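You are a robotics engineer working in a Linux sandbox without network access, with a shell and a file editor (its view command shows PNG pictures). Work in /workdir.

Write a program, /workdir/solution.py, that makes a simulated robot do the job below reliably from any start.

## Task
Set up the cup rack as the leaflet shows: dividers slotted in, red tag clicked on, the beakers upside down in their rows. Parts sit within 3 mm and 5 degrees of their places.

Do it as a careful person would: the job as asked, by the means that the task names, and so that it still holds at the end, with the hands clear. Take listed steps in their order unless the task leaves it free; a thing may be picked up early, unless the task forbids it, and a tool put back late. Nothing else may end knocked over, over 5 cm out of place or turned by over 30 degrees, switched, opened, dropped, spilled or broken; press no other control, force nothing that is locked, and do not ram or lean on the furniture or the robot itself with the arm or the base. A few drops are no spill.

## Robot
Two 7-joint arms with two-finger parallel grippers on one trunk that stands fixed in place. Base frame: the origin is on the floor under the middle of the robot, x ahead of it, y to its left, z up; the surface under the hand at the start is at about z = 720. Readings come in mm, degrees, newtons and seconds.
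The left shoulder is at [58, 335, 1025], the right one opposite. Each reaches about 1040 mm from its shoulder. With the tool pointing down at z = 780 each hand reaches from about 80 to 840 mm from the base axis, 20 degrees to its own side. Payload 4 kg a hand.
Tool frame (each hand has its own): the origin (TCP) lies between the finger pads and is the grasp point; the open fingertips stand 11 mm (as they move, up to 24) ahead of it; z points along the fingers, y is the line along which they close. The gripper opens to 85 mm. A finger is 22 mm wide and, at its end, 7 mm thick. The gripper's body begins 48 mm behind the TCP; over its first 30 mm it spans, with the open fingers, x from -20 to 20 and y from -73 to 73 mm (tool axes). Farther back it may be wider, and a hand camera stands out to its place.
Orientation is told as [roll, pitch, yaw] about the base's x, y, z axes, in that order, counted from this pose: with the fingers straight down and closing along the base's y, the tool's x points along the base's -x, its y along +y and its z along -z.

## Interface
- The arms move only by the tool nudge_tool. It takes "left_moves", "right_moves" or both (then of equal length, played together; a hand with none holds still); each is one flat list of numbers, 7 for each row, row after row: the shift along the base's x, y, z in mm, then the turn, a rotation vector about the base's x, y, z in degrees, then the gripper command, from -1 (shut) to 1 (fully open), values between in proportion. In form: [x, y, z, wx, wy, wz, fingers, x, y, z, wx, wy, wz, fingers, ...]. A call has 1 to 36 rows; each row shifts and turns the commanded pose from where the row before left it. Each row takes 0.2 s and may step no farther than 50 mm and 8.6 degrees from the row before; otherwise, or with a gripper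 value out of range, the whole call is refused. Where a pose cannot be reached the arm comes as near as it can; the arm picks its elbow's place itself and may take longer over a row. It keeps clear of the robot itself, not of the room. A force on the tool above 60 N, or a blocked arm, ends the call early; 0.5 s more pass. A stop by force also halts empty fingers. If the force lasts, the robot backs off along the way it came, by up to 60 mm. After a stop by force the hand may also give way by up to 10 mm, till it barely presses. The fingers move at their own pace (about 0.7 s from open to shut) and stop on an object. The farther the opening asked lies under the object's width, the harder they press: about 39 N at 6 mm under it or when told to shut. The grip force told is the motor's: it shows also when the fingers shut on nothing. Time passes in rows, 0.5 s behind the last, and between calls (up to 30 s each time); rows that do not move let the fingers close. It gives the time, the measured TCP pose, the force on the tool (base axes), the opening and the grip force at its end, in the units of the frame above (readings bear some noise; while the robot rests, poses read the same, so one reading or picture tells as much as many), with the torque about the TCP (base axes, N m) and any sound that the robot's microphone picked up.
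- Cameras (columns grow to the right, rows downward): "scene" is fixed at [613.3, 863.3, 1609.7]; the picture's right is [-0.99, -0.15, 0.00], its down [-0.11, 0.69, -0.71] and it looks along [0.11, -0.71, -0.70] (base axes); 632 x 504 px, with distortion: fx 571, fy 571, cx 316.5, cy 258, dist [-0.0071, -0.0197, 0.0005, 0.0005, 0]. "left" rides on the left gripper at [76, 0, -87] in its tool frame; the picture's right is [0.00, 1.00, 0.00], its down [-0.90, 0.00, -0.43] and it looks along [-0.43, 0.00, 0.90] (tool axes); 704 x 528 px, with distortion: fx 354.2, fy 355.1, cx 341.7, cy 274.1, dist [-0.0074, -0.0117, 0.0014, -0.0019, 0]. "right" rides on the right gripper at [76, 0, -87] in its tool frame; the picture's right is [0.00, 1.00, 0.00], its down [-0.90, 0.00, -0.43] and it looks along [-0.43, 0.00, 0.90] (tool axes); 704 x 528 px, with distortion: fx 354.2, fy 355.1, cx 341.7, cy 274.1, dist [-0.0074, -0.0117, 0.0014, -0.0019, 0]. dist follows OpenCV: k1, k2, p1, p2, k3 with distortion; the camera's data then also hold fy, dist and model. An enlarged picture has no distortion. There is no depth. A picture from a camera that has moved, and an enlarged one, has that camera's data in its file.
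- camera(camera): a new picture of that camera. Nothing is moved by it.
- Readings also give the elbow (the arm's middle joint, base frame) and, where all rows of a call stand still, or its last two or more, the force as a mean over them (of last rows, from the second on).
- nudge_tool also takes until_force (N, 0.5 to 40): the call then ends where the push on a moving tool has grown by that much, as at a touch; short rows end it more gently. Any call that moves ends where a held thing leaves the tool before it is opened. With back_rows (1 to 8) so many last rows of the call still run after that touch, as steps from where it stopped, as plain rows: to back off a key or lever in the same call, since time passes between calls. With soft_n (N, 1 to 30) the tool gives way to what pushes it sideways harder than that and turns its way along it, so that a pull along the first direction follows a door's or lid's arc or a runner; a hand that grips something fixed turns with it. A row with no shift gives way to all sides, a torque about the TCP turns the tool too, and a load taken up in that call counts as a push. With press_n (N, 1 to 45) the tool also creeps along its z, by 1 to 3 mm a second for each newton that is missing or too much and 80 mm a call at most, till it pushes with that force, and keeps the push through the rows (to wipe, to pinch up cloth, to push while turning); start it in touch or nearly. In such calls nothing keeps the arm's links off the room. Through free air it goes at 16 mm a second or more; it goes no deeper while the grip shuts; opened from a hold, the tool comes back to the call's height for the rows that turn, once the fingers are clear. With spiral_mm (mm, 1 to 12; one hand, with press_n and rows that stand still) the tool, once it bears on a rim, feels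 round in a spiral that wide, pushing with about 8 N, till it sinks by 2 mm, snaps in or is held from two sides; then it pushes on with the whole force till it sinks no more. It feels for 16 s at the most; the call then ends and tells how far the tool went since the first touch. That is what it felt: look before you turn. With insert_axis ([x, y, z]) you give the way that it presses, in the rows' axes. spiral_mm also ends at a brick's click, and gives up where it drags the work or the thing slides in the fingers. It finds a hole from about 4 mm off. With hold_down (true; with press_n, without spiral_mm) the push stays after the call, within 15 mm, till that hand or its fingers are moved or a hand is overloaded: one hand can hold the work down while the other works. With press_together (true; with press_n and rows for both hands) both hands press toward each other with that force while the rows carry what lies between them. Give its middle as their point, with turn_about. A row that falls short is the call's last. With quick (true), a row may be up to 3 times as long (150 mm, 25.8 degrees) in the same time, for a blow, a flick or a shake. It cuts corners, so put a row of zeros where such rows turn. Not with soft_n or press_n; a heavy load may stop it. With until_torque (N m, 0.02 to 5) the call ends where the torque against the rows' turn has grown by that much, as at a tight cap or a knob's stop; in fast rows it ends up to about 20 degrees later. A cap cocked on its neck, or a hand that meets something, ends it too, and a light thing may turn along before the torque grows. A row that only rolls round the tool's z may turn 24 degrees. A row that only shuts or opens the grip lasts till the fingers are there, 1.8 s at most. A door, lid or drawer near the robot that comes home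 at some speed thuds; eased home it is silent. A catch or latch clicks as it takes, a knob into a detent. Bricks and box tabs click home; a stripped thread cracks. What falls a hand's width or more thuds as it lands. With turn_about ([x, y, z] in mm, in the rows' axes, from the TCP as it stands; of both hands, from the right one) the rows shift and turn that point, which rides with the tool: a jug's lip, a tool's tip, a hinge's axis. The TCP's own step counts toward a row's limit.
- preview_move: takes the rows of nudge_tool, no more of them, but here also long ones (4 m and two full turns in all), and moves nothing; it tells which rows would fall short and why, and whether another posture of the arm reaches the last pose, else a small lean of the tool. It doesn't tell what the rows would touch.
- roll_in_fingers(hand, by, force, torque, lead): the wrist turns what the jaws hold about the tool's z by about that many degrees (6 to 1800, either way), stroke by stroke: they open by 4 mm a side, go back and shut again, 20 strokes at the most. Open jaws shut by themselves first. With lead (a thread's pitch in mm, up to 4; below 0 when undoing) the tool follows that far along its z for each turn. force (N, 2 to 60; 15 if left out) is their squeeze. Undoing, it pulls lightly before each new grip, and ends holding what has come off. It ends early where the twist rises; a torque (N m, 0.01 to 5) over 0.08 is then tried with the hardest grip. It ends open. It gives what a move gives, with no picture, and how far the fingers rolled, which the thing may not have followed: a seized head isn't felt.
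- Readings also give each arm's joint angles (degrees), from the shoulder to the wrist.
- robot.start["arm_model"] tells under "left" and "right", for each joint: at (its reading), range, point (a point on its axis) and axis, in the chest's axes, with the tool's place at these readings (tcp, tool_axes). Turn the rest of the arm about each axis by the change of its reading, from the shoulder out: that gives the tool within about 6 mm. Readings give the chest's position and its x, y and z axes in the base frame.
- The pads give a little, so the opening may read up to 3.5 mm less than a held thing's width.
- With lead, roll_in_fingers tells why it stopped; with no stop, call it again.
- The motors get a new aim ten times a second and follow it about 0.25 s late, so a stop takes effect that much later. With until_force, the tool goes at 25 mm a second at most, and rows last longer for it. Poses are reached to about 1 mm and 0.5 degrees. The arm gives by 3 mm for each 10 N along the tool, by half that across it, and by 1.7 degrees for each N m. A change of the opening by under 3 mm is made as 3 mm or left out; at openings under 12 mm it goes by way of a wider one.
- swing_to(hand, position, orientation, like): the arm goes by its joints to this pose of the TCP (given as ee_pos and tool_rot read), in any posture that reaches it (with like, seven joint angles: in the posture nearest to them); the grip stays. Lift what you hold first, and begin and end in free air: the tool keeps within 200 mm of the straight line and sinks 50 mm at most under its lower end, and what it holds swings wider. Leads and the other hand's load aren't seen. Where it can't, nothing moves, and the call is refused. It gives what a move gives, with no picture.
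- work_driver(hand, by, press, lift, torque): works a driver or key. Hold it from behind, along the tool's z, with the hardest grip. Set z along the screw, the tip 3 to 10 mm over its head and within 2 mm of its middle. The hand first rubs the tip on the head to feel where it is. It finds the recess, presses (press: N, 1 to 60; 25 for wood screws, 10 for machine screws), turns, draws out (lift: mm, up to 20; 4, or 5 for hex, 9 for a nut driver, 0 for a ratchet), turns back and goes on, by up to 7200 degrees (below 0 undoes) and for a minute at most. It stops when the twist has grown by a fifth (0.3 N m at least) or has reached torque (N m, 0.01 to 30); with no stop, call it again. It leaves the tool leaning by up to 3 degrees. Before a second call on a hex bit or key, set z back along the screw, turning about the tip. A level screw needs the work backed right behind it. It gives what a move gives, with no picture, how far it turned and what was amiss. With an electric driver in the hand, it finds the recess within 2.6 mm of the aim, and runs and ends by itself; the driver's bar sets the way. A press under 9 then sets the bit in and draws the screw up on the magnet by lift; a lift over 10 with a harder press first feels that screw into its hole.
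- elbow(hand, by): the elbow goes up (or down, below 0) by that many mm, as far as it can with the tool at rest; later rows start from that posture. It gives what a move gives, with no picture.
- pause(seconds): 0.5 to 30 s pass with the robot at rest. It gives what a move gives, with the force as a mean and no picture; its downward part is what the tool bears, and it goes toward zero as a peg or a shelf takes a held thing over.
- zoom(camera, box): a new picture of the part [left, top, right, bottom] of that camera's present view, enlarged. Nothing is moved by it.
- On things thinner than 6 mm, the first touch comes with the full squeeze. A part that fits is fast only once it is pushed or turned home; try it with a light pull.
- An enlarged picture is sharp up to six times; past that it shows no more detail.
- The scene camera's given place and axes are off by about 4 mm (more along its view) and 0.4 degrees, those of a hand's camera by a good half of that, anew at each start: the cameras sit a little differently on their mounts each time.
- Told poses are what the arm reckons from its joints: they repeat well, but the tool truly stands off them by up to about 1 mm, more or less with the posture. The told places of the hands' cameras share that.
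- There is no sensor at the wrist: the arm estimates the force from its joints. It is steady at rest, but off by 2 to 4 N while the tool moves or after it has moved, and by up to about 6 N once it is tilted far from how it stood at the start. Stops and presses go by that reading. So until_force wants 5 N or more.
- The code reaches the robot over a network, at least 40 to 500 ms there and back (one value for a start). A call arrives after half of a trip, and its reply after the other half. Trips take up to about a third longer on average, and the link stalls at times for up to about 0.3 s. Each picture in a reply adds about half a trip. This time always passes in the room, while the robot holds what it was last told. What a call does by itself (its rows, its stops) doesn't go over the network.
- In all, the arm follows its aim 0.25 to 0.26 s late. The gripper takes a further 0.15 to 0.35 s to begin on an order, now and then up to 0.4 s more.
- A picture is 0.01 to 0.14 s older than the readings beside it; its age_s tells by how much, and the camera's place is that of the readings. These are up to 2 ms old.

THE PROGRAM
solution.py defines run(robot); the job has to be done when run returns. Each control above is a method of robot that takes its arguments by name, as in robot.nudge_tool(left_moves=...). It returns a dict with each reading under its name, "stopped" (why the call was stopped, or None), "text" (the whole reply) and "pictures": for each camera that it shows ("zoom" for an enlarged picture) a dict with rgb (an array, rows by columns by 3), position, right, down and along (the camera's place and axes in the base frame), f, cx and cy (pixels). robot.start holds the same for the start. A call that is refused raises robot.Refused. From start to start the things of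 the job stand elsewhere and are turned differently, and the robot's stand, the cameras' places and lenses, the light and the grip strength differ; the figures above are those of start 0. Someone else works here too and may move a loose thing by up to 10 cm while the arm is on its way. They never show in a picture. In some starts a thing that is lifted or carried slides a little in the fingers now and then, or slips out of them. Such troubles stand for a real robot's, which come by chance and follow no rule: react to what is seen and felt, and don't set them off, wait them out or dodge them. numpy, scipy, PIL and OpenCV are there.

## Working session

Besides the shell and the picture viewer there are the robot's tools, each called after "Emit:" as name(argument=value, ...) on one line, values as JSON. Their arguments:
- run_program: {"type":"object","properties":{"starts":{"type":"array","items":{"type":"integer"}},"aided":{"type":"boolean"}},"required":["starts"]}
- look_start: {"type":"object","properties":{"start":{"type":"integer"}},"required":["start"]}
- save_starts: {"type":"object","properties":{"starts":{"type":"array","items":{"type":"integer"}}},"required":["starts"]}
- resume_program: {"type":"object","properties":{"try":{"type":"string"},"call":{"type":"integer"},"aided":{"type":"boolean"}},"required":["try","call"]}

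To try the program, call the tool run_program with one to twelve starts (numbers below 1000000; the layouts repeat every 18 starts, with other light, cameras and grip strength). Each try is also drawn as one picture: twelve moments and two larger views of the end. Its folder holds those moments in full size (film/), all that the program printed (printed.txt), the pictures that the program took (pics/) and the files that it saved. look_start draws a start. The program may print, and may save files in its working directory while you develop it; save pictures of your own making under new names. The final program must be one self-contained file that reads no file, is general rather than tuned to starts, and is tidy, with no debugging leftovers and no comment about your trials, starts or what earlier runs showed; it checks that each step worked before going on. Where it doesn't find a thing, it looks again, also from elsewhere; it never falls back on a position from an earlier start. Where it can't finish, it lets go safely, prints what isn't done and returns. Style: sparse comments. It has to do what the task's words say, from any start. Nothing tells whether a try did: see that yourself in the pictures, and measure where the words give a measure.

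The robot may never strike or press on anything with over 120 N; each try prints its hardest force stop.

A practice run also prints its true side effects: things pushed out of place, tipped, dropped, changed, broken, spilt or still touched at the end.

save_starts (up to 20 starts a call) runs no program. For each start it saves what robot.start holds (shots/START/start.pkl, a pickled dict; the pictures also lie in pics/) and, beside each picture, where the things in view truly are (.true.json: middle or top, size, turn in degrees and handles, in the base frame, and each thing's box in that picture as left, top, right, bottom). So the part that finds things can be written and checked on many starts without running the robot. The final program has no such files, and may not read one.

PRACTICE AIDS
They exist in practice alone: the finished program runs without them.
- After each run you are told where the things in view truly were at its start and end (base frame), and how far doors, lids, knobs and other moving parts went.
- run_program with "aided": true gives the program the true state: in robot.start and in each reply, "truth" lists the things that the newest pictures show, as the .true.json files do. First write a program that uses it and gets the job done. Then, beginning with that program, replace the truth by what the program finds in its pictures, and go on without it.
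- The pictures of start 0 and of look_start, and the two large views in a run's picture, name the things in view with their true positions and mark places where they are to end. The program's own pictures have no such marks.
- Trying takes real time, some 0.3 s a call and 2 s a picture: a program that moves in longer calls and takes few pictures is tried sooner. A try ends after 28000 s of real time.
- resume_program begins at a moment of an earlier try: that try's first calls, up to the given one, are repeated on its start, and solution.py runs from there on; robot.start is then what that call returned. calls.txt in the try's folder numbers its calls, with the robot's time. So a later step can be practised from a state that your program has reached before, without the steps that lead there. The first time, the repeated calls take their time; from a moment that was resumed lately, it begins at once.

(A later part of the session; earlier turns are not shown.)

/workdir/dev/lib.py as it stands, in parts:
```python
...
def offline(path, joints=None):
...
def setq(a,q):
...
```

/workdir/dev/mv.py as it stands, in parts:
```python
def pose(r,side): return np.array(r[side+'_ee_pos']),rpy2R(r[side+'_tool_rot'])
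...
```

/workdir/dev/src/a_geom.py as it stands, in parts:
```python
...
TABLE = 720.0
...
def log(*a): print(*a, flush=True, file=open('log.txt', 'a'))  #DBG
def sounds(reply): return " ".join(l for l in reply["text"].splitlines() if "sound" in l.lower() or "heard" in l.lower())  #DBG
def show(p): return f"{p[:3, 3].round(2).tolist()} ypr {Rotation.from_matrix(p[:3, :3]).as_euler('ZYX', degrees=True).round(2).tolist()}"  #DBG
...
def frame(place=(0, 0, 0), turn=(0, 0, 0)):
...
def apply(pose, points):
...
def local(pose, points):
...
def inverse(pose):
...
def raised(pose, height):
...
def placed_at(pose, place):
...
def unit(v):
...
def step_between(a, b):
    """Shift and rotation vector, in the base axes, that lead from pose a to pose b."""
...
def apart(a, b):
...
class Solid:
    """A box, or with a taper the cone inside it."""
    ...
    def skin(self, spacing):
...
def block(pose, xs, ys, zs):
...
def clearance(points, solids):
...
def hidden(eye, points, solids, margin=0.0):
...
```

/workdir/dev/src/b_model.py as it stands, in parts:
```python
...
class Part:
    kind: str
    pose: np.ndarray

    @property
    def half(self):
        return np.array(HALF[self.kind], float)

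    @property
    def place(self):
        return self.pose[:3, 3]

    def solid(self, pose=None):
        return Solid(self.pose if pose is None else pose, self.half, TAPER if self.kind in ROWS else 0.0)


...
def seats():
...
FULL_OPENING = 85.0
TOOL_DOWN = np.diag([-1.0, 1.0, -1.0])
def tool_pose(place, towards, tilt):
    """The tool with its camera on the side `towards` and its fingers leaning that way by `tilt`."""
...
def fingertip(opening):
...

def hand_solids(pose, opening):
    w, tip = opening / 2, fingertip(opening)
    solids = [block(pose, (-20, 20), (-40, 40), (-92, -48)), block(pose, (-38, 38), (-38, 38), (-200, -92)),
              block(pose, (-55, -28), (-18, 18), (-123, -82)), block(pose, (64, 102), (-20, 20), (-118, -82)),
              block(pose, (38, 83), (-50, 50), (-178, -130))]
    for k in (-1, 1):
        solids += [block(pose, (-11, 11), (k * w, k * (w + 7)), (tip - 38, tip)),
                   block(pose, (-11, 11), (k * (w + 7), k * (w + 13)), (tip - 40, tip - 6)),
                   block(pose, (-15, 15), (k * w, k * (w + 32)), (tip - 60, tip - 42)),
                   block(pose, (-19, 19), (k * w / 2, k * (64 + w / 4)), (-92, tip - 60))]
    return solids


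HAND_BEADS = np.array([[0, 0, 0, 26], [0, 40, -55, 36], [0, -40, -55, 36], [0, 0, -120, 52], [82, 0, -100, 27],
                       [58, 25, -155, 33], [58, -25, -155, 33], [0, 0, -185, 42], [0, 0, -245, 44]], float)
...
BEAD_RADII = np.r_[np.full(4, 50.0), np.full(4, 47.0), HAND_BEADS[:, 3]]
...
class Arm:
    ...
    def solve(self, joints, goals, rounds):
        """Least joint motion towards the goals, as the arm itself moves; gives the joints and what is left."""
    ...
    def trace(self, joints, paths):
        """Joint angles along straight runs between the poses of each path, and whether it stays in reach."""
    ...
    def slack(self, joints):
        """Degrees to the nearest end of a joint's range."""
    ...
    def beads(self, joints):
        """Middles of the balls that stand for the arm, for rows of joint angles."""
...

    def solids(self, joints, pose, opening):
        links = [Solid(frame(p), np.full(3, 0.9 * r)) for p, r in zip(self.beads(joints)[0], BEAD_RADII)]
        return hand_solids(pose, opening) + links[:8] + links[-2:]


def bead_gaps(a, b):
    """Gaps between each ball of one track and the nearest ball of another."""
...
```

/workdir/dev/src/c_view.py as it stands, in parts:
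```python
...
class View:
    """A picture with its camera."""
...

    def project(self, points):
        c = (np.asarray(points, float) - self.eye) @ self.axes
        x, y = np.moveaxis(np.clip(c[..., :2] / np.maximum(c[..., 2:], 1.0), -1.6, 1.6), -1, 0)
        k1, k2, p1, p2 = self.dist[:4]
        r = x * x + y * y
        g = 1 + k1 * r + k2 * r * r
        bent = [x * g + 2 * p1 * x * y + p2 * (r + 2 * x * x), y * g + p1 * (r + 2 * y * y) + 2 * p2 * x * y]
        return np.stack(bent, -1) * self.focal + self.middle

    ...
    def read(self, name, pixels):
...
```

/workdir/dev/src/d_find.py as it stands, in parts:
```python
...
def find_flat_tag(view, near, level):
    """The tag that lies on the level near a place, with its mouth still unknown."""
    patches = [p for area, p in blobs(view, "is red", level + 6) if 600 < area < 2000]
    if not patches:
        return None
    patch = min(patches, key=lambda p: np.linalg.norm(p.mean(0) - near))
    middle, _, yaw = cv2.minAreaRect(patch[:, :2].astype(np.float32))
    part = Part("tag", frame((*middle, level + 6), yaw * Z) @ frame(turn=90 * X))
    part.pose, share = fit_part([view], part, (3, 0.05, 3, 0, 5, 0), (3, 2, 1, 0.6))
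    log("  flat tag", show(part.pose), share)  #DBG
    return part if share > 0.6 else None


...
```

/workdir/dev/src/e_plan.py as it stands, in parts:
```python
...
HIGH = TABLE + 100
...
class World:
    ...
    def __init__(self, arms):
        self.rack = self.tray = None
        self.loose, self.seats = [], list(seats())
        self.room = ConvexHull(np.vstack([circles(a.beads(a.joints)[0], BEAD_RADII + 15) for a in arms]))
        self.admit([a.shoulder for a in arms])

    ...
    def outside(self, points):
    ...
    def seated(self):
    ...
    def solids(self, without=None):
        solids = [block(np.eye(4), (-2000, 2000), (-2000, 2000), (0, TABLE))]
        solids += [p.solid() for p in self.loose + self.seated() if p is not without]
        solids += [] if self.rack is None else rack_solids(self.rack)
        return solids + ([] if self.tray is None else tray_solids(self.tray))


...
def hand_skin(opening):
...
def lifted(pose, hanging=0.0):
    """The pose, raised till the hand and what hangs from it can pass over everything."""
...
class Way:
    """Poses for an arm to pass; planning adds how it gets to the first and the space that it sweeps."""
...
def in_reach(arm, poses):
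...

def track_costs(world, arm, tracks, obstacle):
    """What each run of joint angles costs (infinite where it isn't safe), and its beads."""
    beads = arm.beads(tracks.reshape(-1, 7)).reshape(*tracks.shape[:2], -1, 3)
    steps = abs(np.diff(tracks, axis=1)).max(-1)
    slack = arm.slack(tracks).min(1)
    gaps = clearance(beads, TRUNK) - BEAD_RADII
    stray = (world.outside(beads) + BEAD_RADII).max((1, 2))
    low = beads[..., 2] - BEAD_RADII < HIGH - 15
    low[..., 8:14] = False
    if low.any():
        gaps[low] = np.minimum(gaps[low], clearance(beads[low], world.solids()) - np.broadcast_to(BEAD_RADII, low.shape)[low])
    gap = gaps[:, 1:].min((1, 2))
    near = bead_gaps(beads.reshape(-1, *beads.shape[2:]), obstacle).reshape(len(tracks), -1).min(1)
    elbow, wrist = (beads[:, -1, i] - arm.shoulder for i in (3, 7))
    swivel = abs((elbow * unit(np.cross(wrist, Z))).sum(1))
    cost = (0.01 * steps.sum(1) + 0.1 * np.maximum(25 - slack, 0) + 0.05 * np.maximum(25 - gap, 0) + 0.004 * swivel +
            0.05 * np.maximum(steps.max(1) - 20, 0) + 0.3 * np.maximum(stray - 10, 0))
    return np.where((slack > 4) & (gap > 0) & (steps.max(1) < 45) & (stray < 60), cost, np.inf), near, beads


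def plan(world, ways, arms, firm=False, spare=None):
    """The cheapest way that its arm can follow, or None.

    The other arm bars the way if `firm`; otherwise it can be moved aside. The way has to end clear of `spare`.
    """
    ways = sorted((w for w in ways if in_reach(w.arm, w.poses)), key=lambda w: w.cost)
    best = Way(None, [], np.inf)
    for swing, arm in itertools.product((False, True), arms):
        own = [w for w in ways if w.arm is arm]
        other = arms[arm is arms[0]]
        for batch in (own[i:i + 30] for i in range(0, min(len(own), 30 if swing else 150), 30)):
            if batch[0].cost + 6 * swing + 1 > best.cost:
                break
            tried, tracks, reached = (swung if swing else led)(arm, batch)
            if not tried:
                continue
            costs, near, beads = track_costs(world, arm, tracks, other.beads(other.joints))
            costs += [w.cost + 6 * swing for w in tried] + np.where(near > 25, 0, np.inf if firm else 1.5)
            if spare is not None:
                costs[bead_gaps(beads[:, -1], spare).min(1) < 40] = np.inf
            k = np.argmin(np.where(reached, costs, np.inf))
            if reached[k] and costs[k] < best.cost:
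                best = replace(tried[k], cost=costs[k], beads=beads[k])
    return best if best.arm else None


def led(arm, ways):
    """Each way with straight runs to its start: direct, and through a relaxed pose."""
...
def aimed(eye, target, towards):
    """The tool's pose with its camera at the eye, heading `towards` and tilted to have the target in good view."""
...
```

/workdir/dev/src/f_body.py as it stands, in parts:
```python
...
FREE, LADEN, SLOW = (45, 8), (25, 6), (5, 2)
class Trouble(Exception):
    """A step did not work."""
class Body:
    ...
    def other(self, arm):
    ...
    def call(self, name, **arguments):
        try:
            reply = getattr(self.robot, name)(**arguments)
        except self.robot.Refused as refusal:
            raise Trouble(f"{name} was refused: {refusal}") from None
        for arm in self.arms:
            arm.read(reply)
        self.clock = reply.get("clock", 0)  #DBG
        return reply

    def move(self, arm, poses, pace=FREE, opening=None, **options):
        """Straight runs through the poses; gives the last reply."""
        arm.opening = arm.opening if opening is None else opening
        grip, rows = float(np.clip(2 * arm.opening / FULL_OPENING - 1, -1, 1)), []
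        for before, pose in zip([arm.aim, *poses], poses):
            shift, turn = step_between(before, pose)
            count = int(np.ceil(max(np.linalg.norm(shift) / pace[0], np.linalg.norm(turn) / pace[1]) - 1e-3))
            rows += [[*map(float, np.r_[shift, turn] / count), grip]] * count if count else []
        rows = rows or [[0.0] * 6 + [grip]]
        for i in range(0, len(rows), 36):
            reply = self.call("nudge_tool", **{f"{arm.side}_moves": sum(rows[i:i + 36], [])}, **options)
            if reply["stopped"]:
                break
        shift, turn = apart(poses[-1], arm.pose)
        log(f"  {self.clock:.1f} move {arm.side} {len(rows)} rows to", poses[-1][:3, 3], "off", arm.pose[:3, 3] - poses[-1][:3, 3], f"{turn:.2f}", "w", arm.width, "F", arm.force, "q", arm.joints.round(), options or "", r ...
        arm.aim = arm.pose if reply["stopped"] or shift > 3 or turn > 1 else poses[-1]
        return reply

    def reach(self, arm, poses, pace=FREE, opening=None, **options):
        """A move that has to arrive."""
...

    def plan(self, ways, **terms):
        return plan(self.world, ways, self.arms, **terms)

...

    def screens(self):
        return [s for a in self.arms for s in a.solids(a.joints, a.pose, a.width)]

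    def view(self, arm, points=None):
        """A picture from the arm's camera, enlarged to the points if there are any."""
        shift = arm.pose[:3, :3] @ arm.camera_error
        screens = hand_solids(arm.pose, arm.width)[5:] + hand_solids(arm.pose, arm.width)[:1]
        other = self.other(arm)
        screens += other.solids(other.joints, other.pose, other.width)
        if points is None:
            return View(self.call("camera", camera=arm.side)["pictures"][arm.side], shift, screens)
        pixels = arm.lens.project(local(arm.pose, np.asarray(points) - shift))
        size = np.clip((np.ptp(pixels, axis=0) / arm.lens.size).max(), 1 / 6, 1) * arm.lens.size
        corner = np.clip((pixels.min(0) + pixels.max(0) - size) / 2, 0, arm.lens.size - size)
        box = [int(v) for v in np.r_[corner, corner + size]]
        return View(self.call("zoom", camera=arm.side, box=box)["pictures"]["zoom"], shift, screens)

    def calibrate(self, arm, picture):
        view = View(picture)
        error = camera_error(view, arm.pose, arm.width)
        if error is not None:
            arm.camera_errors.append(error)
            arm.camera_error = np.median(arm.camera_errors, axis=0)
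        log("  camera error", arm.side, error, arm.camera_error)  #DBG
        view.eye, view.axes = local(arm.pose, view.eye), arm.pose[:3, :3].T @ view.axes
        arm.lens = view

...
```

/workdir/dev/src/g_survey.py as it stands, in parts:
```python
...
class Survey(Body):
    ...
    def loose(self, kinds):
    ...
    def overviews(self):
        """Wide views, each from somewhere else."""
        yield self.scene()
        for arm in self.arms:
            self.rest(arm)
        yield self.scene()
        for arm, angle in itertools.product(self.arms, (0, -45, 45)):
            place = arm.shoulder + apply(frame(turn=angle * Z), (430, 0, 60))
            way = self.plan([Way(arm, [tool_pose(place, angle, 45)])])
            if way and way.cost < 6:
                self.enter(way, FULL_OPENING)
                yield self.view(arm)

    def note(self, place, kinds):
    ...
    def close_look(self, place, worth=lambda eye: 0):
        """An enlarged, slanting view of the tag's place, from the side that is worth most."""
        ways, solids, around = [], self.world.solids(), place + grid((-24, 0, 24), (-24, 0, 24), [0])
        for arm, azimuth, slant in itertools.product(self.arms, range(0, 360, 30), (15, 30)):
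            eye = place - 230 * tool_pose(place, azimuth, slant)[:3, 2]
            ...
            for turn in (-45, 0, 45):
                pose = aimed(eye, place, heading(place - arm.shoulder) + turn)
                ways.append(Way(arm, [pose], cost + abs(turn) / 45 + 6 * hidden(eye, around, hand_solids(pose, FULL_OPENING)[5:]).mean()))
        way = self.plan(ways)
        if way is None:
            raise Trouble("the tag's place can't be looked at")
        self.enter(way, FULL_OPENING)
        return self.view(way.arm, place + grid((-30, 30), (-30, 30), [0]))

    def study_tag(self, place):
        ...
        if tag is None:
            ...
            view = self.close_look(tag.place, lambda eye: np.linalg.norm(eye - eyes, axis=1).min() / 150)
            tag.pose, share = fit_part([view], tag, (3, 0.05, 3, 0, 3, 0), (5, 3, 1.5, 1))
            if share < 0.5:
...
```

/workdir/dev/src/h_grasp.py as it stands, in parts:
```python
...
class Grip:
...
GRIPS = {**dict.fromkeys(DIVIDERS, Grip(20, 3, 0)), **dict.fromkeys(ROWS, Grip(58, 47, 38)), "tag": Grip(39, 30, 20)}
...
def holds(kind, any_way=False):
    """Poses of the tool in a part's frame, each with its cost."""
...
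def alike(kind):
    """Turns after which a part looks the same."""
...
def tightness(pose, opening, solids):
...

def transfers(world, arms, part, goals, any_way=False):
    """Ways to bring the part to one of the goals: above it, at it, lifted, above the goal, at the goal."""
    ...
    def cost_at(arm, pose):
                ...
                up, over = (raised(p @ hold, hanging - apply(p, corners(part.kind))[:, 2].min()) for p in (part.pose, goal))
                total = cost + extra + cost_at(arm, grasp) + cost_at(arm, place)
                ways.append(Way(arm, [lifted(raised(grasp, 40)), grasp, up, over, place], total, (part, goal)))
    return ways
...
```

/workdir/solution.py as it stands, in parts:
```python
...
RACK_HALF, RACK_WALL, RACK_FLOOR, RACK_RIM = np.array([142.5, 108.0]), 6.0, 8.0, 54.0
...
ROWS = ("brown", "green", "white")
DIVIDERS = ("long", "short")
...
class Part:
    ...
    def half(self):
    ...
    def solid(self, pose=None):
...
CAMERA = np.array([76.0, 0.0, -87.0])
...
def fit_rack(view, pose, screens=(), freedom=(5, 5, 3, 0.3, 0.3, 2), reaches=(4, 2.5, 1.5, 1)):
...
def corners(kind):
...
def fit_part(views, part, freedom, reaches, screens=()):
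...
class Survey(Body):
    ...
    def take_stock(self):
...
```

```bash
cd /workdir; for k in 2 4 8 9 10 11 12 14 17; do echo "== $k"; grep -E "^(rack|tag)|seams|flat|swung" runs/011_start$k/log.txt | cut -c1-150; done; cut -c1-170 runs/011_start17/log.txt | grep -v move
cat > dev/sim.py <<'E'
exec(open('/workdir/dev/lib.py').read())
def worldfile(k):
    return sorted(glob.glob(f'/workdir/runs/01[01]_start{k}/world.pkl'))[-1]
def follow(b,way):
    arm=way.arm
    if way.posture is not None: q=way.posture; path=[way.lead[1],*way.poses]
    else: q=arm.joints; path=[arm.aim,*way.lead,*way.poses]
    tr,ok=arm.trace(q[None],np.array([path]))
    setq(arm,tr[0,-1]); return tr[0]
def desc(w):
    e=lambda p: Rotation.from_matrix(p[:3,:3]@np.diag([1.,-1,-1])).as_euler('ZYX',degrees=True)[:2].round()
    return f"{w.arm.side[0]} c{w.cost:.1f} {e(w.poses[1])}->{e(w.poses[-1])}{' SWING' if w.posture is not None else ''}"
if __name__=='__main__':
  for k in map(int,sys.argv[1:]):
    b=offline(worldfile(k)); w=b.world
    # drop duplicates
    keep=[]
    for p in w.loose:
        if all(np.linalg.norm(p.place-q.place)>30 for q in keep): keep.append(p)
    w.loose=keep
    print('==',k,len(w.loose)); t0=time.time()
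    for seat in w.seats:
        ways=[]
        t=time.time()
        for part in b.loose([seat.kind]):
            ways+=transfers(w,b.arms,part,[(0,w.rack@seat.pose@s) for s in alike(seat.kind)])
        t1=time.time()
        way=b.plan(ways)
        if way is None:
            print('  ',seat.name,'NONE',len(ways)); seat.filled=True
            if b.loose([seat.kind]): w.loose.remove(b.loose([seat.kind])[0])
            continue
        o=b.other(way.arm)
        if bead_gaps(o.beads(o.joints), way.beads).min() < 25:
            r=b.plan([Way(o, [tool_pose(o.shoulder * [1, 1, 0] + apply(frame(turn=angle * Z), (radius, 0, z)), angle, 10)], radius / 200) for angle in range(-75, 76, 15) for radius in (360, 450) for z in (920, 1020)],firm=True,spare=way.beads)
            if r is None: print('   no rest')
            else: follow(b,r)
        tr=follow(b,way)
        setq(way.arm,way.arm.solve(way.arm.joints[None],raised(way.poses[-1],50)[None],5)[0][0])
        print('  ',seat.name,desc(way),tr[-1].round().astype(int),'slack',round(way.arm.slack(tr).min()),len(ways),f'{t1-t:.1f}+{time.time()-t1:.1f}s')
        w.loose.remove(way.about[0]); seat.filled=True
E
python3 dev/sim.py 10
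```

```text
== 2
rack [723.81, -16.3, 717.96] ypr [-90.02, -0.1, -0.1]
  flat tag [600.15, 208.33, 731.98] ypr [1.4, -0.0, 90.0] 0.9147286821705426
  seams [ 0.1 17.1  0.1  0.1] shades [0. 0. 0. 0.]
tag [600.15, 208.33, 731.98] ypr [91.4, -0.0, 90.0] mouth -178.5985039432137
== 4
rack [724.74, 34.95, 718.58] ypr [-90.15, -0.17, -0.1]
  flat tag [600.02, 322.8, 732.01] ypr [0.71, -0.0, 90.0] 1.0
  seams [0.1 8.7 0.1 0.1] shades [0. 0. 0. 0.]
tag [600.02, 322.8, 732.01] ypr [90.71, 0.0, 90.0] mouth -179.2896531352017
== 8
rack [726.5, -16.59, 718.92] ypr [-89.74, -0.1, -0.01]
  flat tag [542.99, 108.03, 725.99] ypr [75.92, -0.0, 90.0] 0.7692307692307693
  seams [0.  2.7 0.1 0. ] shades [0. 0. 0. 0.]
tag [542.99, 108.03, 725.99] ypr [165.92, 0.0, 90.0] mouth -104.08238793985768
== 9
rack [689.43, -116.48, 718.83] ypr [-89.94, -0.09, 0.19]
  flat tag [614.68, 81.47, 731.99] ypr [38.38, -0.0, 90.0] 0.9846153846153847
  seams [12.6  0.1  0.1  0.1] shades [0. 0. 0. 0.]
tag [614.68, 81.47, 731.99] ypr [38.38, -0.0, 90.0] mouth 128.37912740753404
== 10
rack [727.4, -117.7, 718.32] ypr [-90.06, -0.25, 0.05]
  flat tag [553.95, -22.74, 725.99] ypr [76.94, -0.0, 90.0] 0.7307692307692307
  seams [0.1 0.1 0.1 8.8] shades [0. 0. 0. 0.]
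tag [553.95, -22.74, 725.99] ypr [-13.06, -0.0, 90.0] mouth 76.93577958098479
== 11
rack [726.05, -114.38, 716.96] ypr [-90.02, 0.03, 0.07]
  flat tag [556.02, 155.86, 725.98] ypr [87.04, 0.0, 90.0] 0.9692307692307692
  seams [14.4  0.1  0.1  0.1] shades [0. 0. 0. 0.]
tag [556.02, 155.86, 725.98] ypr [87.04, 0.0, 90.0] mouth 177.04478952087146
== 12
rack [727.25, -16.02, 719.0] ypr [-90.03, 0.03, 0.02]
  flat tag [624.87, 276.82, 731.98] ypr [54.46, 0.0, 90.0] 0.9846153846153847
  seams [8.8 0.  0.  0.1] shades [0. 0. 0. 0.]
tag [624.87, 276.82, 731.98] ypr [54.46, 0.0, 90.0] mouth 144.45743101241786
== 14
rack [724.63, -55.33, 719.04] ypr [-90.66, 0.01, 0.54]
  flat tag [602.0, 153.76, 731.99] ypr [7.38, -0.0, 90.0] 0.7923076923076923
  seams [0.1 0.2 3.7 0.2] shades [0. 0. 0. 0.]
tag [602.0, 153.76, 731.99] ypr [-172.62, 0.0, 90.0] mouth -82.6186352149691
== 17
rack [723.1, -115.49, 719.37] ypr [-90.07, 0.04, 0.06]
  flat tag [554.35, -46.33, 726.0] ypr [15.07, 0.0, 90.0] 0.5153846153846153
  flat tag [554.42, -46.35, 726.0] ypr [15.13, 0.0, 90.0] 0.5076923076923077
  flat tag [554.25, -46.48, 726.0] ypr [15.13, 0.0, 90.0] 0.5
  flat tag [554.54, -46.05, 726.0] ypr [15.05, 0.0, 90.0] 0.5153846153846153
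  flat tag [554.48, -45.93, 726.0] ypr [15.04, 0.0, 90.0] 0.5076923076923077
  flat tag [554.13, -46.31, 726.0] ypr [15.12, 0.0, 90.0] 0.4846153846153846
  flat tag [556.02, -47.18, 725.97] ypr [15.32, 0.0, 90.0] 0.9461538461538461
  seams [10.4  0.1  0.   0.1] shades [0. 0. 0. 0.]
tag [556.02, -47.18, 725.97] ypr [15.32, 0.0, 90.0] mouth 105.31710375012736
  camera error left [-3.6  0.2  3.2] [-3.6  0.2  3.2]
  camera error right [-4.   2.1  5.3] [-4.   2.1  5.3]
noted [('brown', 687, -479, 763), ('brown', 688, -405, 764), ('brown', 688, -331, 766), ('brown', 833, -479, 763), ('green', 760, -405, 762), ('green', 761, -331, 763), (
noted [('brown', 688, -479, 764), ('brown', 688, -405, 765), ('brown', 688, -331, 766), ('brown', 834, -479, 763), ('green', 761, -405, 764), ('green', 761, -331, 763), (
noted [('long', 739, 218, 747), ('long', 747, 255, 747), ('short', 749, 94, 747), ('short', 757, 133, 747), ('short', 765, 172, 747)]
rack [723.1, -115.49, 719.37] ypr [-90.07, 0.04, 0.06]
  flat tag [554.35, -46.33, 726.0] ypr [15.07, 0.0, 90.0] 0.5153846153846153
  flat tag [554.42, -46.35, 726.0] ypr [15.13, 0.0, 90.0] 0.5076923076923077
  flat tag [554.25, -46.48, 726.0] ypr [15.13, 0.0, 90.0] 0.5
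  flat tag [554.54, -46.05, 726.0] ypr [15.05, 0.0, 90.0] 0.5153846153846153
  flat tag [554.48, -45.93, 726.0] ypr [15.04, 0.0, 90.0] 0.5076923076923077
  flat tag [554.13, -46.31, 726.0] ypr [15.12, 0.0, 90.0] 0.4846153846153846
  flat tag [556.02, -47.18, 725.97] ypr [15.32, 0.0, 90.0] 0.9461538461538461
  seams [10.4  0.1  0.   0.1] shades [0. 0. 0. 0.]
tag [556.02, -47.18, 725.97] ypr [15.32, 0.0, 90.0] mouth 105.31710375012736
TAG [556.02, -47.18, 725.97] ypr [15.32, 0.0, 90.0] mouth 105.31710375012736
== 10 18
   no rest
   back long divider r c7.3 [ -1. -35.]->[ 90. -35.] [-13  82 -56  34  22  72  84] slack 20 35 0.3+1.4s
   front long divider l c3.4 [ -1. -25.]->[-90. -25.] [ 17  71 -20  41  -5  59  70] slack 36 33 0.2+0.1s
   right short divider l c5.6 [ -1. -35.]->[  0. -35.] [ 59  78  46  37 -22  48 -44] slack 33 30 0.2+0.4s
   middle short divider l c3.0 [ -1. -25.]->[  0. -25.] [ 51  73  38  42 -24  52 -32] slack 32 22 0.1+0.1s
   left short divider l c2.1 [ -1. -15.]->[  0. -15.] [ 42  71  33  40 -26  61 -23] slack 34 12 0.1+0.1s
   red tag r c6.3 [ 77. -42.]->[-180.   48.] [  5  52 -21 130 149  55  20] slack 15 11 0.1+0.2s
   brown beaker 1 r c6.6 [ -0. -22.]->[ 30. -22.] [ 12  70 -34  44  36  51  -7] slack 15 364 0.3+1.2s
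   brown beaker 2 r c3.2 [-15. -22.]->[ 30. -22.] [  4  67 -35  52  36  47  -4] slack 39 308 0.3+0.3s
   brown beaker 3 r c2.9 [  0. -12.]->[ 30. -12.] [  3  71 -36  37  33  66   6] slack 30 266 0.2+0.2s
   brown beaker 4 r c2.8 [-15. -12.]->[ 30. -12.] [ -4  70 -37  42  34  64  10] slack 31 133 0.1+0.1s
   green beaker 1 r c2.4 [  0. -12.]->[ 30. -12.] [ 14  67 -35  46  36  62 -10] slack 37 553 0.5+0.1s
   green beaker 2 r c2.7 [  0. -12.]->[ 30. -12.] [  6  64 -36  56  36  57  -8] slack 41 364 0.4+0.2s
   green beaker 3 r c2.9 [  0. -22.]->[ 30. -22.] [ -6  57 -35  77  40  35 -10] slack 48 231 0.2+0.1s
   green beaker 4 r c3.1 [  0. -22.]->[ 15. -22.] [ -8  53 -29  82  40  31 -23] slack 47 112 0.1+0.1s
   white beaker 1 r c2.3 [-15. -12.]->[ 30. -12.] [ 12  59 -34  67  38  52 -20] slack 48 616 0.5+0.3s
   white beaker 2 r c2.7 [  0. -12.]->[ 30. -12.] [  4  56 -35  75  38  48 -17] slack 49 465 0.4+0.3s
   white beaker 3 r c2.9 [-15. -12.]->[ 30. -12.] [ -4  55 -37  80  39  45 -13] slack 50 267 0.2+0.2s
   white beaker 4 r c2.9 [-15. -22.]->[ 15. -22.] [ -7  46 -26  97  45  22 -33] slack 41 133 0.1+0.1s
```

```bash
cd /workdir; cat > /tmp/t.py <<'E'
exec(open('/workdir/dev/sim.py').read().split("if __name__")[0])
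b=offline(worldfile(10)); w=b.world; seat=w.seats[0]
ways=[]
for part in b.loose([seat.kind]): ways+=transfers(w,b.arms,part,[(0,w.rack@seat.pose@s) for s in alike(seat.kind)])
for x in sorted(ways,key=lambda x:x.cost)[:12]: print(desc(x), x.poses[1][:3,3])
way=b.plan(ways)
o=b.other(way.arm)
print([a.pose[:3,3] for a in b.arms], bead_gaps(o.beads(o.joints),way.arm.beads(way.arm.joints)).min())
ws=[Way(o, [tool_pose(o.shoulder * [1, 1, 0] + apply(frame(turn=angle * Z), (radius, 0, z)), angle, 10)], radius / 200) for angle in range(-30, 76, 30) for radius in (360,) for z in (920,)]
why(b,ws)
tried,tr,re=led(o,ws); print(bead_gaps(o.beads(tr[:,-1]),way.beads).min(1))
E
python3 /tmp/t.py
```

```text
r c2.5 [ -1. -35.]->[ 90. -35.] [682.2 231.7 774.1]
r c2.9 [ -1. -45.]->[ 90. -45.] [713.4 231.2 771.3]
r c3.4 [ -1. -45.]->[ 90. -45.] [713.4 231.2 776.3]
r c3.4 [ -1. -35.]->[ 90. -35.] [682.2 231.7 779.1]
l c3.5 [ -1. -45.]->[-90. -45.] [679.  231.7 771.3]
l c3.5 [ -1. -45.]->[-90. -45.] [680.  269.8 771.3]
r c3.5 [ -1. -45.]->[ 90. -45.] [679.  231.7 771.3]
r c3.5 [ -1. -45.]->[ 90. -45.] [680.  269.8 771.3]
l c4.0 [ -1. -45.]->[-90. -45.] [679.  231.7 776.3]
r c4.0 [ -1. -45.]->[ 90. -45.] [679.  231.7 776.3]
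l c4.0 [ -1. -45.]->[-90. -45.] [680.  269.8 776.3]
r c4.0 [ -1. -45.]->[ 90. -45.] [680.  269.8 776.3]
[array([575.1, -31.6, 840.9]), array([ 691.1, -123.9, 1030.1])] 60.05488167191032
left [374. 155. 920.] 0 reach True cost 0.8 near 56 slack 22 room 107 trunk 129 step 2 [ 44.  10.  17. 123.  -6.  37.   7.]
left [374. 155. 920.] 1 reach True cost 0.8 near 56 slack 22 room 107 trunk 129 step 2 [ 43.  10.  17. 123.  -6.  37.   7.]
left [422. 335. 920.] 0 reach True cost 0.8 near 56 slack 22 room 33 trunk 133 step 3 [ 23.  11.  28. 123. -10.  38.  11.]
left [422. 335. 920.] 1 reach True cost 0.8 near 56 slack 22 room 33 trunk 133 step 3 [ 23.  11.  28. 123.  -9.  38.  11.]
left [374. 515. 920.] 0 reach True cost inf near 56 slack 19 room -138 trunk 133 step 4 [  3.  12.  40. 123. -14.  39.  16.]
left [374. 515. 920.] 1 reach True cost inf near 56 slack 19 room -138 trunk 133 step 4 [  2.  12.  39. 123. -14.  38.  16.]
left [242. 647. 920.] 0 reach True cost inf near 56 slack 8 room -271 trunk 132 step 6 [-14.  15.  57. 123. -22.  41.  25.]
left [242. 647. 920.] 1 reach True cost inf near 56 slack 14 room -271 trunk 133 step 5 [-18.  14.  51. 123. -19.  40.  21.]
[-66.6 -66.6  12.4  12.4 191.5 191.5 285.4 290.2]
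```

```bash
cd /workdir; python3 - <<'E'
p='/workdir/dev/src/f_body.py'; s=open(p).read()
i=s.index("    def plan(self, ways"); j=s.index("    def screens(self)")
s=s[:i]+'''    def approach(self, ways, opening=None):
        """Brings an arm to the start of the best way, after the other has made room; None if no way is open."""
        way = plan(self.world, ways, self.arms)
        if way and bead_gaps(self.other(way.arm).now, way.beads).min() < 25:
            other = self.other(way.arm)
            if not self.rest(other, way.beads):
                for arm in (other, way.arm, other):
                    self.rest(arm)
                way = plan(self.world, ways, self.arms, firm=True)
        return way and self.enter(way, opening)

    def enter(self, way, opening=None):
        arm = way.arm
        pace = LADEN if arm.hanging else FREE
        if way.posture is None:
            self.reach(arm, [*way.lead, way.poses[0]], pace, opening)
            return way
        up, over = way.lead
        self.reach(arm, [up], pace, opening)
        turn = Rotation.from_matrix(over[:3, :3] @ TOOL_DOWN).as_euler("xyz", degrees=True)
        self.call("swing_to", hand=arm.side, position=over[:3, 3].tolist(), orientation=turn.tolist(), like=way.posture.tolist())
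        log("  swung", arm.side, way.posture.round(), arm.joints.round())  #DBG
        arm.aim = arm.pose
        if apart(over, arm.pose)[0] > 10:
            raise Trouble(f"the {arm.side} arm did not swing through")
        self.reach(arm, [way.poses[0]], pace)
        return way

    def rest(self, arm, spare=None):
        """Draws the hand back, clear of the space `spare`; None if it can't."""
        way = plan(self.world, rests(arm, self.other(arm)), self.arms, firm=True, spare=spare)
        return way and self.enter(way)

'''+s[s.index("    def view(self"):]
s=s.replace('''        way = self.plan(ways)
        if way is None:
            return None
        self.enter(way, FULL_OPENING)
        return self.view(way.arm)''','''        way = self.approach(ways, FULL_OPENING)
        return way and self.view(way.arm)''')
s=s.replace('''        screens = hand_solids(arm.pose, arm.width)[5:] + hand_solids(arm.pose, arm.width)[:1]
        other = self.other(arm)
        screens += other.solids(other.joints, other.pose, other.width)
''','''        screens = jaw_solids(arm.pose, arm.width) + self.other(arm).solids()
''')
open(p,'w').write(s)

p='/workdir/dev/src/b_model.py'; s=open(p).read()
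i=s.index("def hand_solids"); j=s.index("HAND_BEADS =")
s=s[:i]+'''def jaw_solids(pose, opening):
    w, tip = opening / 2, fingertip(opening)
    solids = [block(pose, (-20, 20), (-40, 40), (-92, -48))]
    for k in (-1, 1):
        solids += [block(pose, (-11, 11), (k * w, k * (w + 7)), (tip - 38, tip)),
                   block(pose, (-11, 11), (k * (w + 7), k * (w + 13)), (tip - 40, tip - 6)),
                   block(pose, (-15, 15), (k * w, k * (w + 32)), (tip - 60, tip - 42)),
                   block(pose, (-19, 19), (k * w / 2, k * (64 + w / 4)), (-92, tip - 60))]
    return solids


def hand_solids(pose, opening):
    return jaw_solids(pose, opening) + [
        block(pose, (-38, 38), (-38, 38), (-200, -92)), block(pose, (-55, -28), (-18, 18), (-123, -82)),
        block(pose, (64, 102), (-20, 20), (-118, -82)), block(pose, (38, 83), (-50, 50), (-178, -130))]


'''+s[j:]
s=s.replace('''    def solids(self, joints, pose, opening):
        links = [Solid(frame(p), np.full(3, 0.9 * r)) for p, r in zip(self.beads(joints)[0], BEAD_RADII)]
        return hand_solids(pose, opening) + links[:8] + links[-2:]
''','''    @property
    def now(self):
        return self.beads(self.joints)

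    def solids(self):
        links = [Solid(frame(p), np.full(3, 0.9 * r)) for p, r in zip(self.now[0], BEAD_RADII)]
        return hand_solids(self.pose, self.width) + links[:8] + links[-2:]
''')
open(p,'w').write(s)

p='/workdir/dev/src/e_plan.py'; s=open(p).read()
s=s.replace("a.beads(a.joints)[0]","a.now[0]").replace("other.beads(other.joints))","other.now)")
s=s.replace("np.where(near > 25, 0, np.inf if firm else 1.5)","np.where(near > min(25, bead_gaps(arm.now, other.now).min() - 2), 0, np.inf if firm else 1.5)")
s=s.replace('''def track_costs(''','''def rests(arm, other):
    """Poses with the hand drawn back, the more to its own side the better."""
    poses = [tool_pose(arm.shoulder * [1, 1, 0] + apply(frame(turn=angle * Z), (radius, 0, z)), angle, 10)
             for angle in range(-70, 71, 10) for radius, z in ((370, 920), (450, 980), (350, 1150))]
    return [Way(arm, [pose], 4 - np.linalg.norm(pose[:2, 3] - other.shoulder[:2]) / 300) for pose in poses]


def track_costs(''')
open(p,'w').write(s)

p='/workdir/dev/src/g_survey.py'; s=open(p).read()
s=s.replace('''            way = self.plan([Way(arm, [tool_pose(place, angle, 45)])])
            if way and way.cost < 6:
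                self.enter(way, FULL_OPENING)
                yield self.view(arm)
''','''            if self.world.outside(place) < -110 and self.approach([Way(arm, [tool_pose(place, angle, 45)])], FULL_OPENING):
                yield self.view(arm)
''')
s=s.replace("hand_solids(pose, FULL_OPENING)[5:]","jaw_solids(pose, FULL_OPENING)")
s=s.replace('''        way = self.plan(ways)
        if way is None:
            raise Trouble("the tag's place can't be looked at")
        self.enter(way, FULL_OPENING)
''','''        way = self.approach(ways, FULL_OPENING)
        if way is None:
            raise Trouble("the tag's place can't be looked at")
''')
s=s.replace("(5, 3, 1.5, 1))","(5, 3, 2))")
open(p,'w').write(s)
p='/workdir/dev/src/d_find.py'; s=open(p).read()
s=s.replace("(3, 0.05, 3, 0, 5, 0), (3, 2, 1, 0.6))","(3, 0.05, 3, 0, 5, 0), (3, 2, 2))")
open(p,'w').write(s)
p='/workdir/dev/src/h_grasp.py'; s=open(p).read()
s=s.replace('''                total = cost + extra + cost_at(arm, grasp) + cost_at(arm, place)
''','''                spans = [np.linalg.norm(part.place - a.shoulder) for a in (arm, *arms)]
                total = cost + extra + cost_at(arm, grasp) + cost_at(arm, place) + (spans[0] - min(spans)) / 60
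''')
s=s.replace("total, (part, goal)))","total, (part, goal, hold)))")
open(p,'w').write(s)
p='/workdir/dev/sim.py'; s=open(p).read()
s=s.replace("b.plan(ways)","plan(w,ways,b.arms)")
import re
s=re.sub(r"r=b.plan\(.*\n","r=plan(w,rests(o,way.arm),b.arms,firm=True,spare=way.beads)\n",s)
s=s.replace("print('  ',seat.name,desc(way)","(way.cost>6 or seat.kind=='tag' or len(sys.argv)==2) and print('  ',seat.name,desc(way)")
open(p,'w').write(s)
E
(python3 dev/sim.py 0 1 2 3 4 5 6 7 8 > /tmp/a.txt 2>&1 & python3 dev/sim.py 9 10 11 12 13 14 15 16 17 > /tmp/b.txt 2>&1; wait); cat /tmp/a.txt /tmp/b.txt
```

```text
== 0 18
   red tag NONE 0
== 1 16
   red tag NONE 2
   brown beaker 4 NONE 0
   white beaker 4 NONE 0
== 2 18
   red tag NONE 1
== 3 16
   red tag NONE 0
   brown beaker 4 NONE 0
   white beaker 4 NONE 0
== 4 18
   red tag l c12.4 [-179.  -28.]->[-180.   62.] [ 64  63  10 100 111  46  14] slack 8 4 0.0+0.1s
   no rest
== 5 18
   red tag l c6.0 [-171.   42.]->[  0. -48.] [  44   61  -21   87   98   52 -130] slack 34 14 0.1+0.2s
== 6 17
   red tag r c9.1 [ 53. -42.]->[-177.   48.] [ 37  50   4 124 148  41   1] slack 21 12 0.0+0.4s
   brown beaker 4 NONE 0
== 7 17
   red tag NONE 0
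   green beaker 4 NONE 0
== 8 18
   red tag l c12.8 [-104.  -50.]->[-180.   40.] SWING [ 70  60  31  83  20  20 103] slack 41 6 0.1+0.3s
   no rest
   no rest
   no rest
== 9 18
   red tag NONE 0
== 10 18
   back long divider l c7.8 [ -1. -35.]->[-90. -35.] [ 10  85 -46  17  12  71  76] slack 12 35 0.3+0.2s
   front long divider l c6.9 [ -1. -25.]->[-90. -25.] [ 17  77 -40  33  18  63  60] slack 11 33 0.2+0.3s
   red tag r c6.2 [-103.   42.]->[  0. -48.] [ 30  50  12 131 -14 -45 -12] slack 14 11 0.1+0.2s
== 11 18
   back long divider l c8.5 [ -0. -53.]->[-90. -53.] [ 10  85  -7  25 130 -68 -81] slack 23 44 0.3+0.2s
   right short divider l c7.4 [  0. -45.]->[ -0. -45.] [ 49  72  -4  49  60  43 -89] slack 28 32 0.2+0.4s
   red tag l c8.0 [-3. 28.]->[ -0. -62.] [  72   72   15   69   77   44 -132] slack 15 3 0.0+0.1s
   brown beaker 1 r c9.9 [-15. -22.]->[ 30. -22.] SWING [23 66  3 45 -8 47 12] slack 40 364 0.4+1.7s
== 12 18
   red tag NONE 1
== 13 16
   red tag NONE 0
   brown beaker 4 NONE 0
   white beaker 4 NONE 0
== 14 18
   front long divider l c6.0 [ -0. -25.]->[-91. -25.] [  3  74 -49  50  27  57  60] slack 12 30 0.2+0.2s
   red tag NONE 0
== 15 16
   red tag NONE 0
   green beaker 3 NONE 0
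   green beaker 4 NONE 0
== 16 17
   back long divider l c7.3 [ -0. -25.]->[-90. -25.] [ 10  82 -38  18  14  75  73] slack 11 37 0.3+0.1s
   front long divider l c6.3 [ -0. -15.]->[-90. -15.] [ 19  75 -34  32  20  70  57] slack 9 35 0.2+0.3s
   red tag l c6.9 [-38. -42.]->[-180.   48.] [71 63 23 77 52 28 71] slack 12 12 0.0+0.2s
   green beaker 4 NONE 0
== 17 18
   back long divider l c6.9 [-12. -35.]->[-90. -35.] [  9  83 -40  21   6  69  77] slack 17 25 0.2+0.1s
   red tag NONE 0
```

```bash
cd /workdir; python3 - <<'E'
p='/workdir/dev/src/h_grasp.py'; s=open(p).read()
s=s[:s.index("def transfers(")]+'''def between(a, b, share=0.5, long_way=False):
    shift, turn = step_between(a, b)
    if long_way:
        turn = turn - 360 * unit(turn)
    return placed_at(frame(turn=share * turn) @ a, a[:3, 3] + share * shift)


def aloft(part, pose, hold):
    """The tool's pose when it holds the part high enough over `pose` to cross the rack's rim."""
    tool = raised(pose @ hold, TABLE + RACK_RIM + 12 - (pose[2, 3] - part.half[2]))
    return lifted(tool) if part.kind == "tag" else tool


def transfers(world, arms, part, goals, any_way=False):
    """Ways that bring the part to one of the goals: over it, at it, aloft, halfway, over the goal, at the goal."""
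    grip, solids, known = GRIPS[part.kind], world.solids(part), {}

    def cost_at(arm, pose):
        facing = unit(pose[:2, 0]) @ unit(pose[:2, 3] - arm.shoulder[:2]) if part.kind in ROWS else 1.0
        if facing < 0.6 or not in_reach(arm, [pose, raised(pose, 50)]):
            return np.inf
        key = pose.round(2).tobytes()
        if key not in known:
            known[key] = tightness(pose, grip.open, solids)
        return known[key] + 3 * (1 - facing)

    ways, spans = [], [np.linalg.norm(part.place - arm.shoulder) for arm in arms]
    for (arm, span), (cost, hold) in itertools.product(zip(arms, spans), holds(part.kind, any_way)):
        grasp = part.pose @ hold
        cost += cost_at(arm, grasp) + (span - min(spans)) / 60
        for extra, goal in goals if cost < np.inf else []:
            total = cost + extra + cost_at(arm, goal @ hold)
            if total < np.inf:
                up, over = aloft(part, part.pose, hold), aloft(part, goal, hold)
                for long_way in (False, True)[:1 + (apart(up, over)[1] > 120)]:
                    halfway = between(up, over, long_way=long_way)
                    halfway = lifted(halfway) if part.kind == "tag" else halfway
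                    ways.append(Way(arm, [lifted(raised(grasp, 40)), grasp, up, halfway, over, goal @ hold], total, (part, goal, hold)))
    return ways


def headroom(world, part, hold, poses):
    """How much higher than these poses the part has to be carried to pass everything."""
    solids = world.solids(part)
    points = np.vstack([apply(inverse(hold), part.solid(np.eye(4)).skin(7)), hand_skin(round(GRIPS[part.kind].held))[::5]])
    swept = np.vstack([apply(between(a, b, t), points) for a, b in zip(poses, poses[1:]) for t in np.linspace(0, 1, 12)])
    swept = swept[swept[:, 2] < HIGH]
    return next((rise for rise in (0, 10, 20) if not len(swept) or clearance(swept + rise * Z, solids).min() > 7), 30)
'''
open(p,'w').write(s)
p='/workdir/dev/src/e_plan.py'; s=open(p).read()
s=s.replace('''        self.loose, self.seats = [], list(seats())
''','''        self.loose, self.clips, self.seats = [], [], list(seats())
''')
s=s.replace("        solids = [block(np.eye(4), (-2000, 2000), (-2000, 2000), (0, TABLE))]\n","        solids = [block(np.eye(4), (-2000, 2000), (-2000, 2000), (0, TABLE))] + self.clips\n")
open(p,'w').write(s)
E
cat > dev/src/i_job.py <<'E'


# ---------------------------------------------------------------- the job

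# Expected errors along and about a part's own axes, as it stands and as it is held.
STANDING = {**dict.fromkeys(DIVIDERS, (4, 3, 0.3, 0, 0, 1)), **dict.fromkeys(ROWS, (4, 4, 0.5, 0, 0, 0)), "tag": (3, 0.1, 3, 0, 3, 0)}
HELD = {**dict.fromkeys(DIVIDERS, (6, 0.7, 6, 0.2, 5, 0.3)), **dict.fromkeys(ROWS, (4, 4, 4, 0, 0, 0)), "tag": (1, 3, 3, 8, 0.5, 0.5)}


class Job(Survey):
    def refit_rack(self, view, screens=()):
        world = self.world
        pose, share = fit_rack(view, world.rack, [p.solid() for p in world.loose + world.seated()] + list(screens))
        log("  rack", show(pose), f"share {share:.2f}")  #DBG
        return pose if share > 0.5 else None

    def take(self, ways):
        """Picks a part up and brings it over its goal; gives the way taken."""
        world, grip = self.world, GRIPS[ways[0].about[0].kind]
        way = self.approach(ways, grip.open)
        if way is None:
            raise Trouble("no arm can get at it")
        arm, (part, goal, hold) = way.arm, way.about
        screens = [p.solid() for p in world.loose if p is not part]
        pose, share = fit_part([self.view(arm)], part, STANDING[part.kind], (6, 4, 2), screens)
        log("take", part.kind, arm.side, f"cost {way.cost:.1f}", show(part.pose), "->", show(pose), f"share {share:.2f}")  #DBG
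        if share < 0.55:
            raise Trouble("it is no longer where it was")
        part.pose, grasp = pose, pose @ hold
        self.reach(arm, [raised(grasp, 30)])
        self.reach(arm, [grasp], SLOW, until_force=8)
        self.move(arm, [grasp], opening=grip.shut)
        if abs(arm.width - grip.held + 1.5) > 4:
            raise Trouble("the fingers did not close on it")
        rise = headroom(world, part, hold, way.poses[2:5])
        up, halfway, over = (raised(p, rise) for p in way.poses[2:5])
        up = placed_at(up, [*grasp[:2, 3], up[2, 3]])
        world.loose.remove(part)
        if part.kind in DIVIDERS:
            world.clips.append(block(part.pose, (-80, 80), (-8, 8), (-21, -7)))
        arm.hanging = 2 * part.half[2]
        self.reach(arm, [raised(grasp, 15)], SLOW)
        self.reach(arm, [up, halfway, over], LADEN)
        return way

    def side_view(self, arm, points, across):
        """An enlarged view of the points by the other hand, roughly along `across`."""
        other, target = self.other(arm), points.mean(0)
        screens = arm.solids() + self.world.solids()

        def drawback(eye):
            sight = unit(target - eye)
            return 10 * hidden(eye, points, screens, 2).mean() + 6 * (1 - abs(sight @ across)) + np.linalg.norm(target - eye) / 200

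        ways = []
        for azimuth, slant, distance in itertools.product(range(0, 360, 15), (45, 58, 70), (260, 350, 450, 600)):
            eye = target - distance * tool_pose(target, azimuth, slant)[:3, 2]
            poses = [aimed(eye, target, azimuth + turn) for turn in (-22, 0, 22)]
            poses = [p for p in poses if in_reach(other, [p]) and lifted(p)[2, 3] == p[2, 3]]
            ways += [Way(other, [p], cost) for cost in ([drawback(eye)] if poses else []) for p in poses]
        way = plan(self.world, ways, self.arms, firm=True, spare=np.vstack([arm.now, arm.now - 60 * Z]))
        pixel = other.lens.project(local(other.pose, target))
        aiming = (abs(pixel / other.lens.size - [0.5, 0.35]) < 0.3).all()
        log("  side view", way and (way.poses[0][:3, 3], round(way.cost, 1)), "now", aiming, round(drawback(apply(other.pose, CAMERA)), 1))  #DBG
        if way and not (aiming and drawback(apply(other.pose, CAMERA)) < way.cost):
            self.enter(way, FULL_OPENING)
        return other

    def sight_held(self, arm, part, hold):
        """Measures the held part against the rack; gives the tool's pose in the part's frame."""
        world = self.world
        part.pose = arm.pose @ inverse(hold)
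        views = [self.view(arm)]
        rack = self.refit_rack(views[0], [part.solid()])
        if rack is None:
            raise Trouble("the rack is no longer where it was")
        world.rack = rack
        if part.kind not in ROWS:
            points = apply(part.pose, corners(part.kind))
            other = self.side_view(arm, points, arm.pose[:3, 1])
            view = self.view(other, np.vstack([points + 25 * Z, points - 50 * Z]))
            seen = self.refit_rack(view, [part.solid()])
            if seen is not None:
                view.shift(rack @ inverse(seen))
                views.append(view)
        expected = part.pose
        part.pose, share = fit_part(views, part, HELD[part.kind], (8, 5, 3, 1.5))
        log("  held", show(inverse(expected) @ part.pose), f"share {share:.2f}")  #DBG
        if share < 0.45:
            raise Trouble("it is not in the fingers as it should be")
        return inverse(part.pose) @ arm.pose

    def release(self, arm, kind):
        self.move(arm, [arm.aim], opening=GRIPS[kind].open)
        arm.hanging = 0.0
        self.reach(arm, [raised(arm.aim, 25)], (10, 2))
        self.reach(arm, [lifted(raised(arm.aim, 15))])

    def fill(self, seat):
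        world = self.world
        goals = [(0.0, world.rack @ seat.pose @ turn) for turn in alike(seat.kind)]
        way = self.take([w for part in self.loose([seat.kind]) for w in transfers(world, self.arms, part, goals)])
        arm, (part, goal, hold) = way.arm, way.about
        inside = inverse(world.rack) @ goal
        hold = self.sight_held(arm, part, hold)
        target = world.rack @ inside @ hold
        self.reach(arm, [raised(target, arm.aim[2, 3] - target[2, 3]), raised(target, 52)], LADEN)
        self.move(arm, [raised(target, -1.5 if seat.kind in DIVIDERS else 0.0)], SLOW, until_force=10)
        log("  short of the seat by", arm.pose[:3, 3] - target[:3, 3])  #DBG
        self.release(arm, seat.kind)
        seat.filled = True
        view = self.view(arm)
        rack = self.refit_rack(view)
        world.rack = world.rack if rack is None else rack
        pose, share = fit_part([view], Part(seat.kind, world.rack @ inside), STANDING[seat.kind], (6, 4, 2))
        log("seated", seat.name, show(inverse(world.rack @ seat.pose) @ pose), f"share {share:.2f}")  #DBG
E
python3 - <<'E'
p='/workdir/dev/src/c_view.py'; s=open(p).read()
s=s.replace('''    def project(self, points):''','''    def shift(self, by):
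        self.eye, self.axes = apply(by, self.eye), by[:3, :3] @ self.axes

    def project(self, points):''')
open(p,'w').write(s)
p='/workdir/dev/src/f_body.py'; s=open(p).read()
s=s.replace('''        view.eye, view.axes = local(arm.pose, view.eye), arm.pose[:3, :3].T @ view.axes
''','''        view.shift(inverse(arm.pose))
''')
s=s.replace("        self.clock = reply.get(\"clock\", 0)  #DBG\n","        self.clock = reply.get(\"clock\", 0); self.calls = getattr(self, 'calls', 0) + 1  #DBG\n")
s=s.replace('''log(f"  {self.clock:.1f} move''','''log(f"  #{self.calls} {self.clock:.1f} move''')
s=s.replace('''        if points is None:
            return View(self.call("camera", camera=arm.side)["pictures"][arm.side], shift, screens)
''','''        if points is None:
            return keep(self, View(self.call("camera", camera=arm.side)["pictures"][arm.side], shift, screens))  #DBG
            return View(self.call("camera", camera=arm.side)["pictures"][arm.side], shift, screens)
''')
s=s.replace('''        return View(self.call("zoom"''','''        return keep(self, View(self.call("zoom", camera=arm.side, box=box)["pictures"]["zoom"], shift, screens))  #DBG
        return View(self.call("zoom"''')
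open(p,'w').write(s)
p='/workdir/dev/src/a_geom.py'; s=open(p).read()
s=s.replace("def sounds(","def keep(body, view): view.n = body.calls; return view  #DBG\ndef sounds(")
open(p,'w').write(s)
E
cat > dev/x_dbg.py <<'E'

import pickle as _pk, copy as _cp
def _plain(o):
    if isinstance(o, (list, tuple)): return type(o)(map(_plain, o))
    if isinstance(o, dict): return {k: _plain(v) for k, v in o.items()}
    if isinstance(o, ConvexHull): return {'__hull': o.points}
    if type(o).__name__ in ('Part', 'Seat', 'Solid', 'World', 'Arm', 'View', 'Job'):
        return {'__c': type(o).__name__, 'd': {k: _plain(v) for k, v in o.__dict__.items() if k not in ('robot', 'rgb', 'layers')}}
    return o
def _rich(o):
    if isinstance(o, (list, tuple)): return type(o)(map(_rich, o))
    if isinstance(o, dict):
        if '__hull' in o: return ConvexHull(o['__hull'])
        if '__c' in o:
            x = object.__new__(globals()[o['__c']]); x.__dict__.update(_rich(o['d'])); return x
        return {k: _rich(v) for k, v in o.items()}
    return o
def checkpoint(job):
    _pk.dump(_plain(job), open(f'state_{job.calls:03d}.pkl', 'wb')); log(f'CHECKPOINT {job.calls}')
_fit, _fits = fit, [0]
def fit(sight, pose, freedom, reaches):
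    out, share = _fit(sight, pose, freedom, reaches)
    for view, edges in sight(out):
        if getattr(view, 'n', None) is None or not len(edges.points): continue
        if not hasattr(view, 'im'): view.im = np.ascontiguousarray(view.rgb[..., ::-1]).astype(np.uint8)
        for u, v in view.project(apply(out, edges.points)):
            cv2.circle(view.im, (int(u * 16), int(v * 16)), 9, (0, 255, 255) if edges.layer != 'log' else (0, 0, 255), -1, cv2.LINE_AA, 4)
        cv2.imwrite(f'fit_{view.n:03d}.jpg', view.im, [cv2.IMWRITE_JPEG_QUALITY, 92])
    return out, share
def begin(robot):
    if globals().get('STATE'):
        import base64
        job = _rich(_pk.loads(base64.b64decode(STATE))); job.robot = robot
        for a in job.arms: a.read(robot.start)
        return job
    job = Job(robot)
    job.take_stock()
    return job
E
cat > dev/x_div.py <<'E'

def run(robot):
    import traceback, sys
    try:
        job = begin(robot)
        for seat in job.world.seats:
            checkpoint(job)
            if seat.kind != "tag" and not seat.filled:
                job.fill(seat)
    except Exception:
        traceback.print_exc(file=sys.stdout)
E
cat > dev/build.py <<'E'
import glob,sys,re,base64
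args=sys.argv[1:]
final='--final' in args
state=[a for a in args if a.endswith('.pkl')]
extra=[a for a in args if a.endswith('.py')]
s=''.join(open(f).read() for f in sorted(glob.glob('/workdir/dev/src/*.py'))+([] if final else ['/workdir/dev/x_dbg.py'])+extra)
if final: s=''.join(l for l in s.splitlines(True) if not l.rstrip().endswith('#DBG'))
if state: s+='\nSTATE = %r\n'%base64.b64encode(open(state[0],'rb').read())
compile(s,'solution.py','exec')
open('/workdir/solution.py','w').write(s)
print(len(s.splitlines()),'lines')
E
python3 dev/build.py dev/x_div.py
```

```text
1446 lines
```

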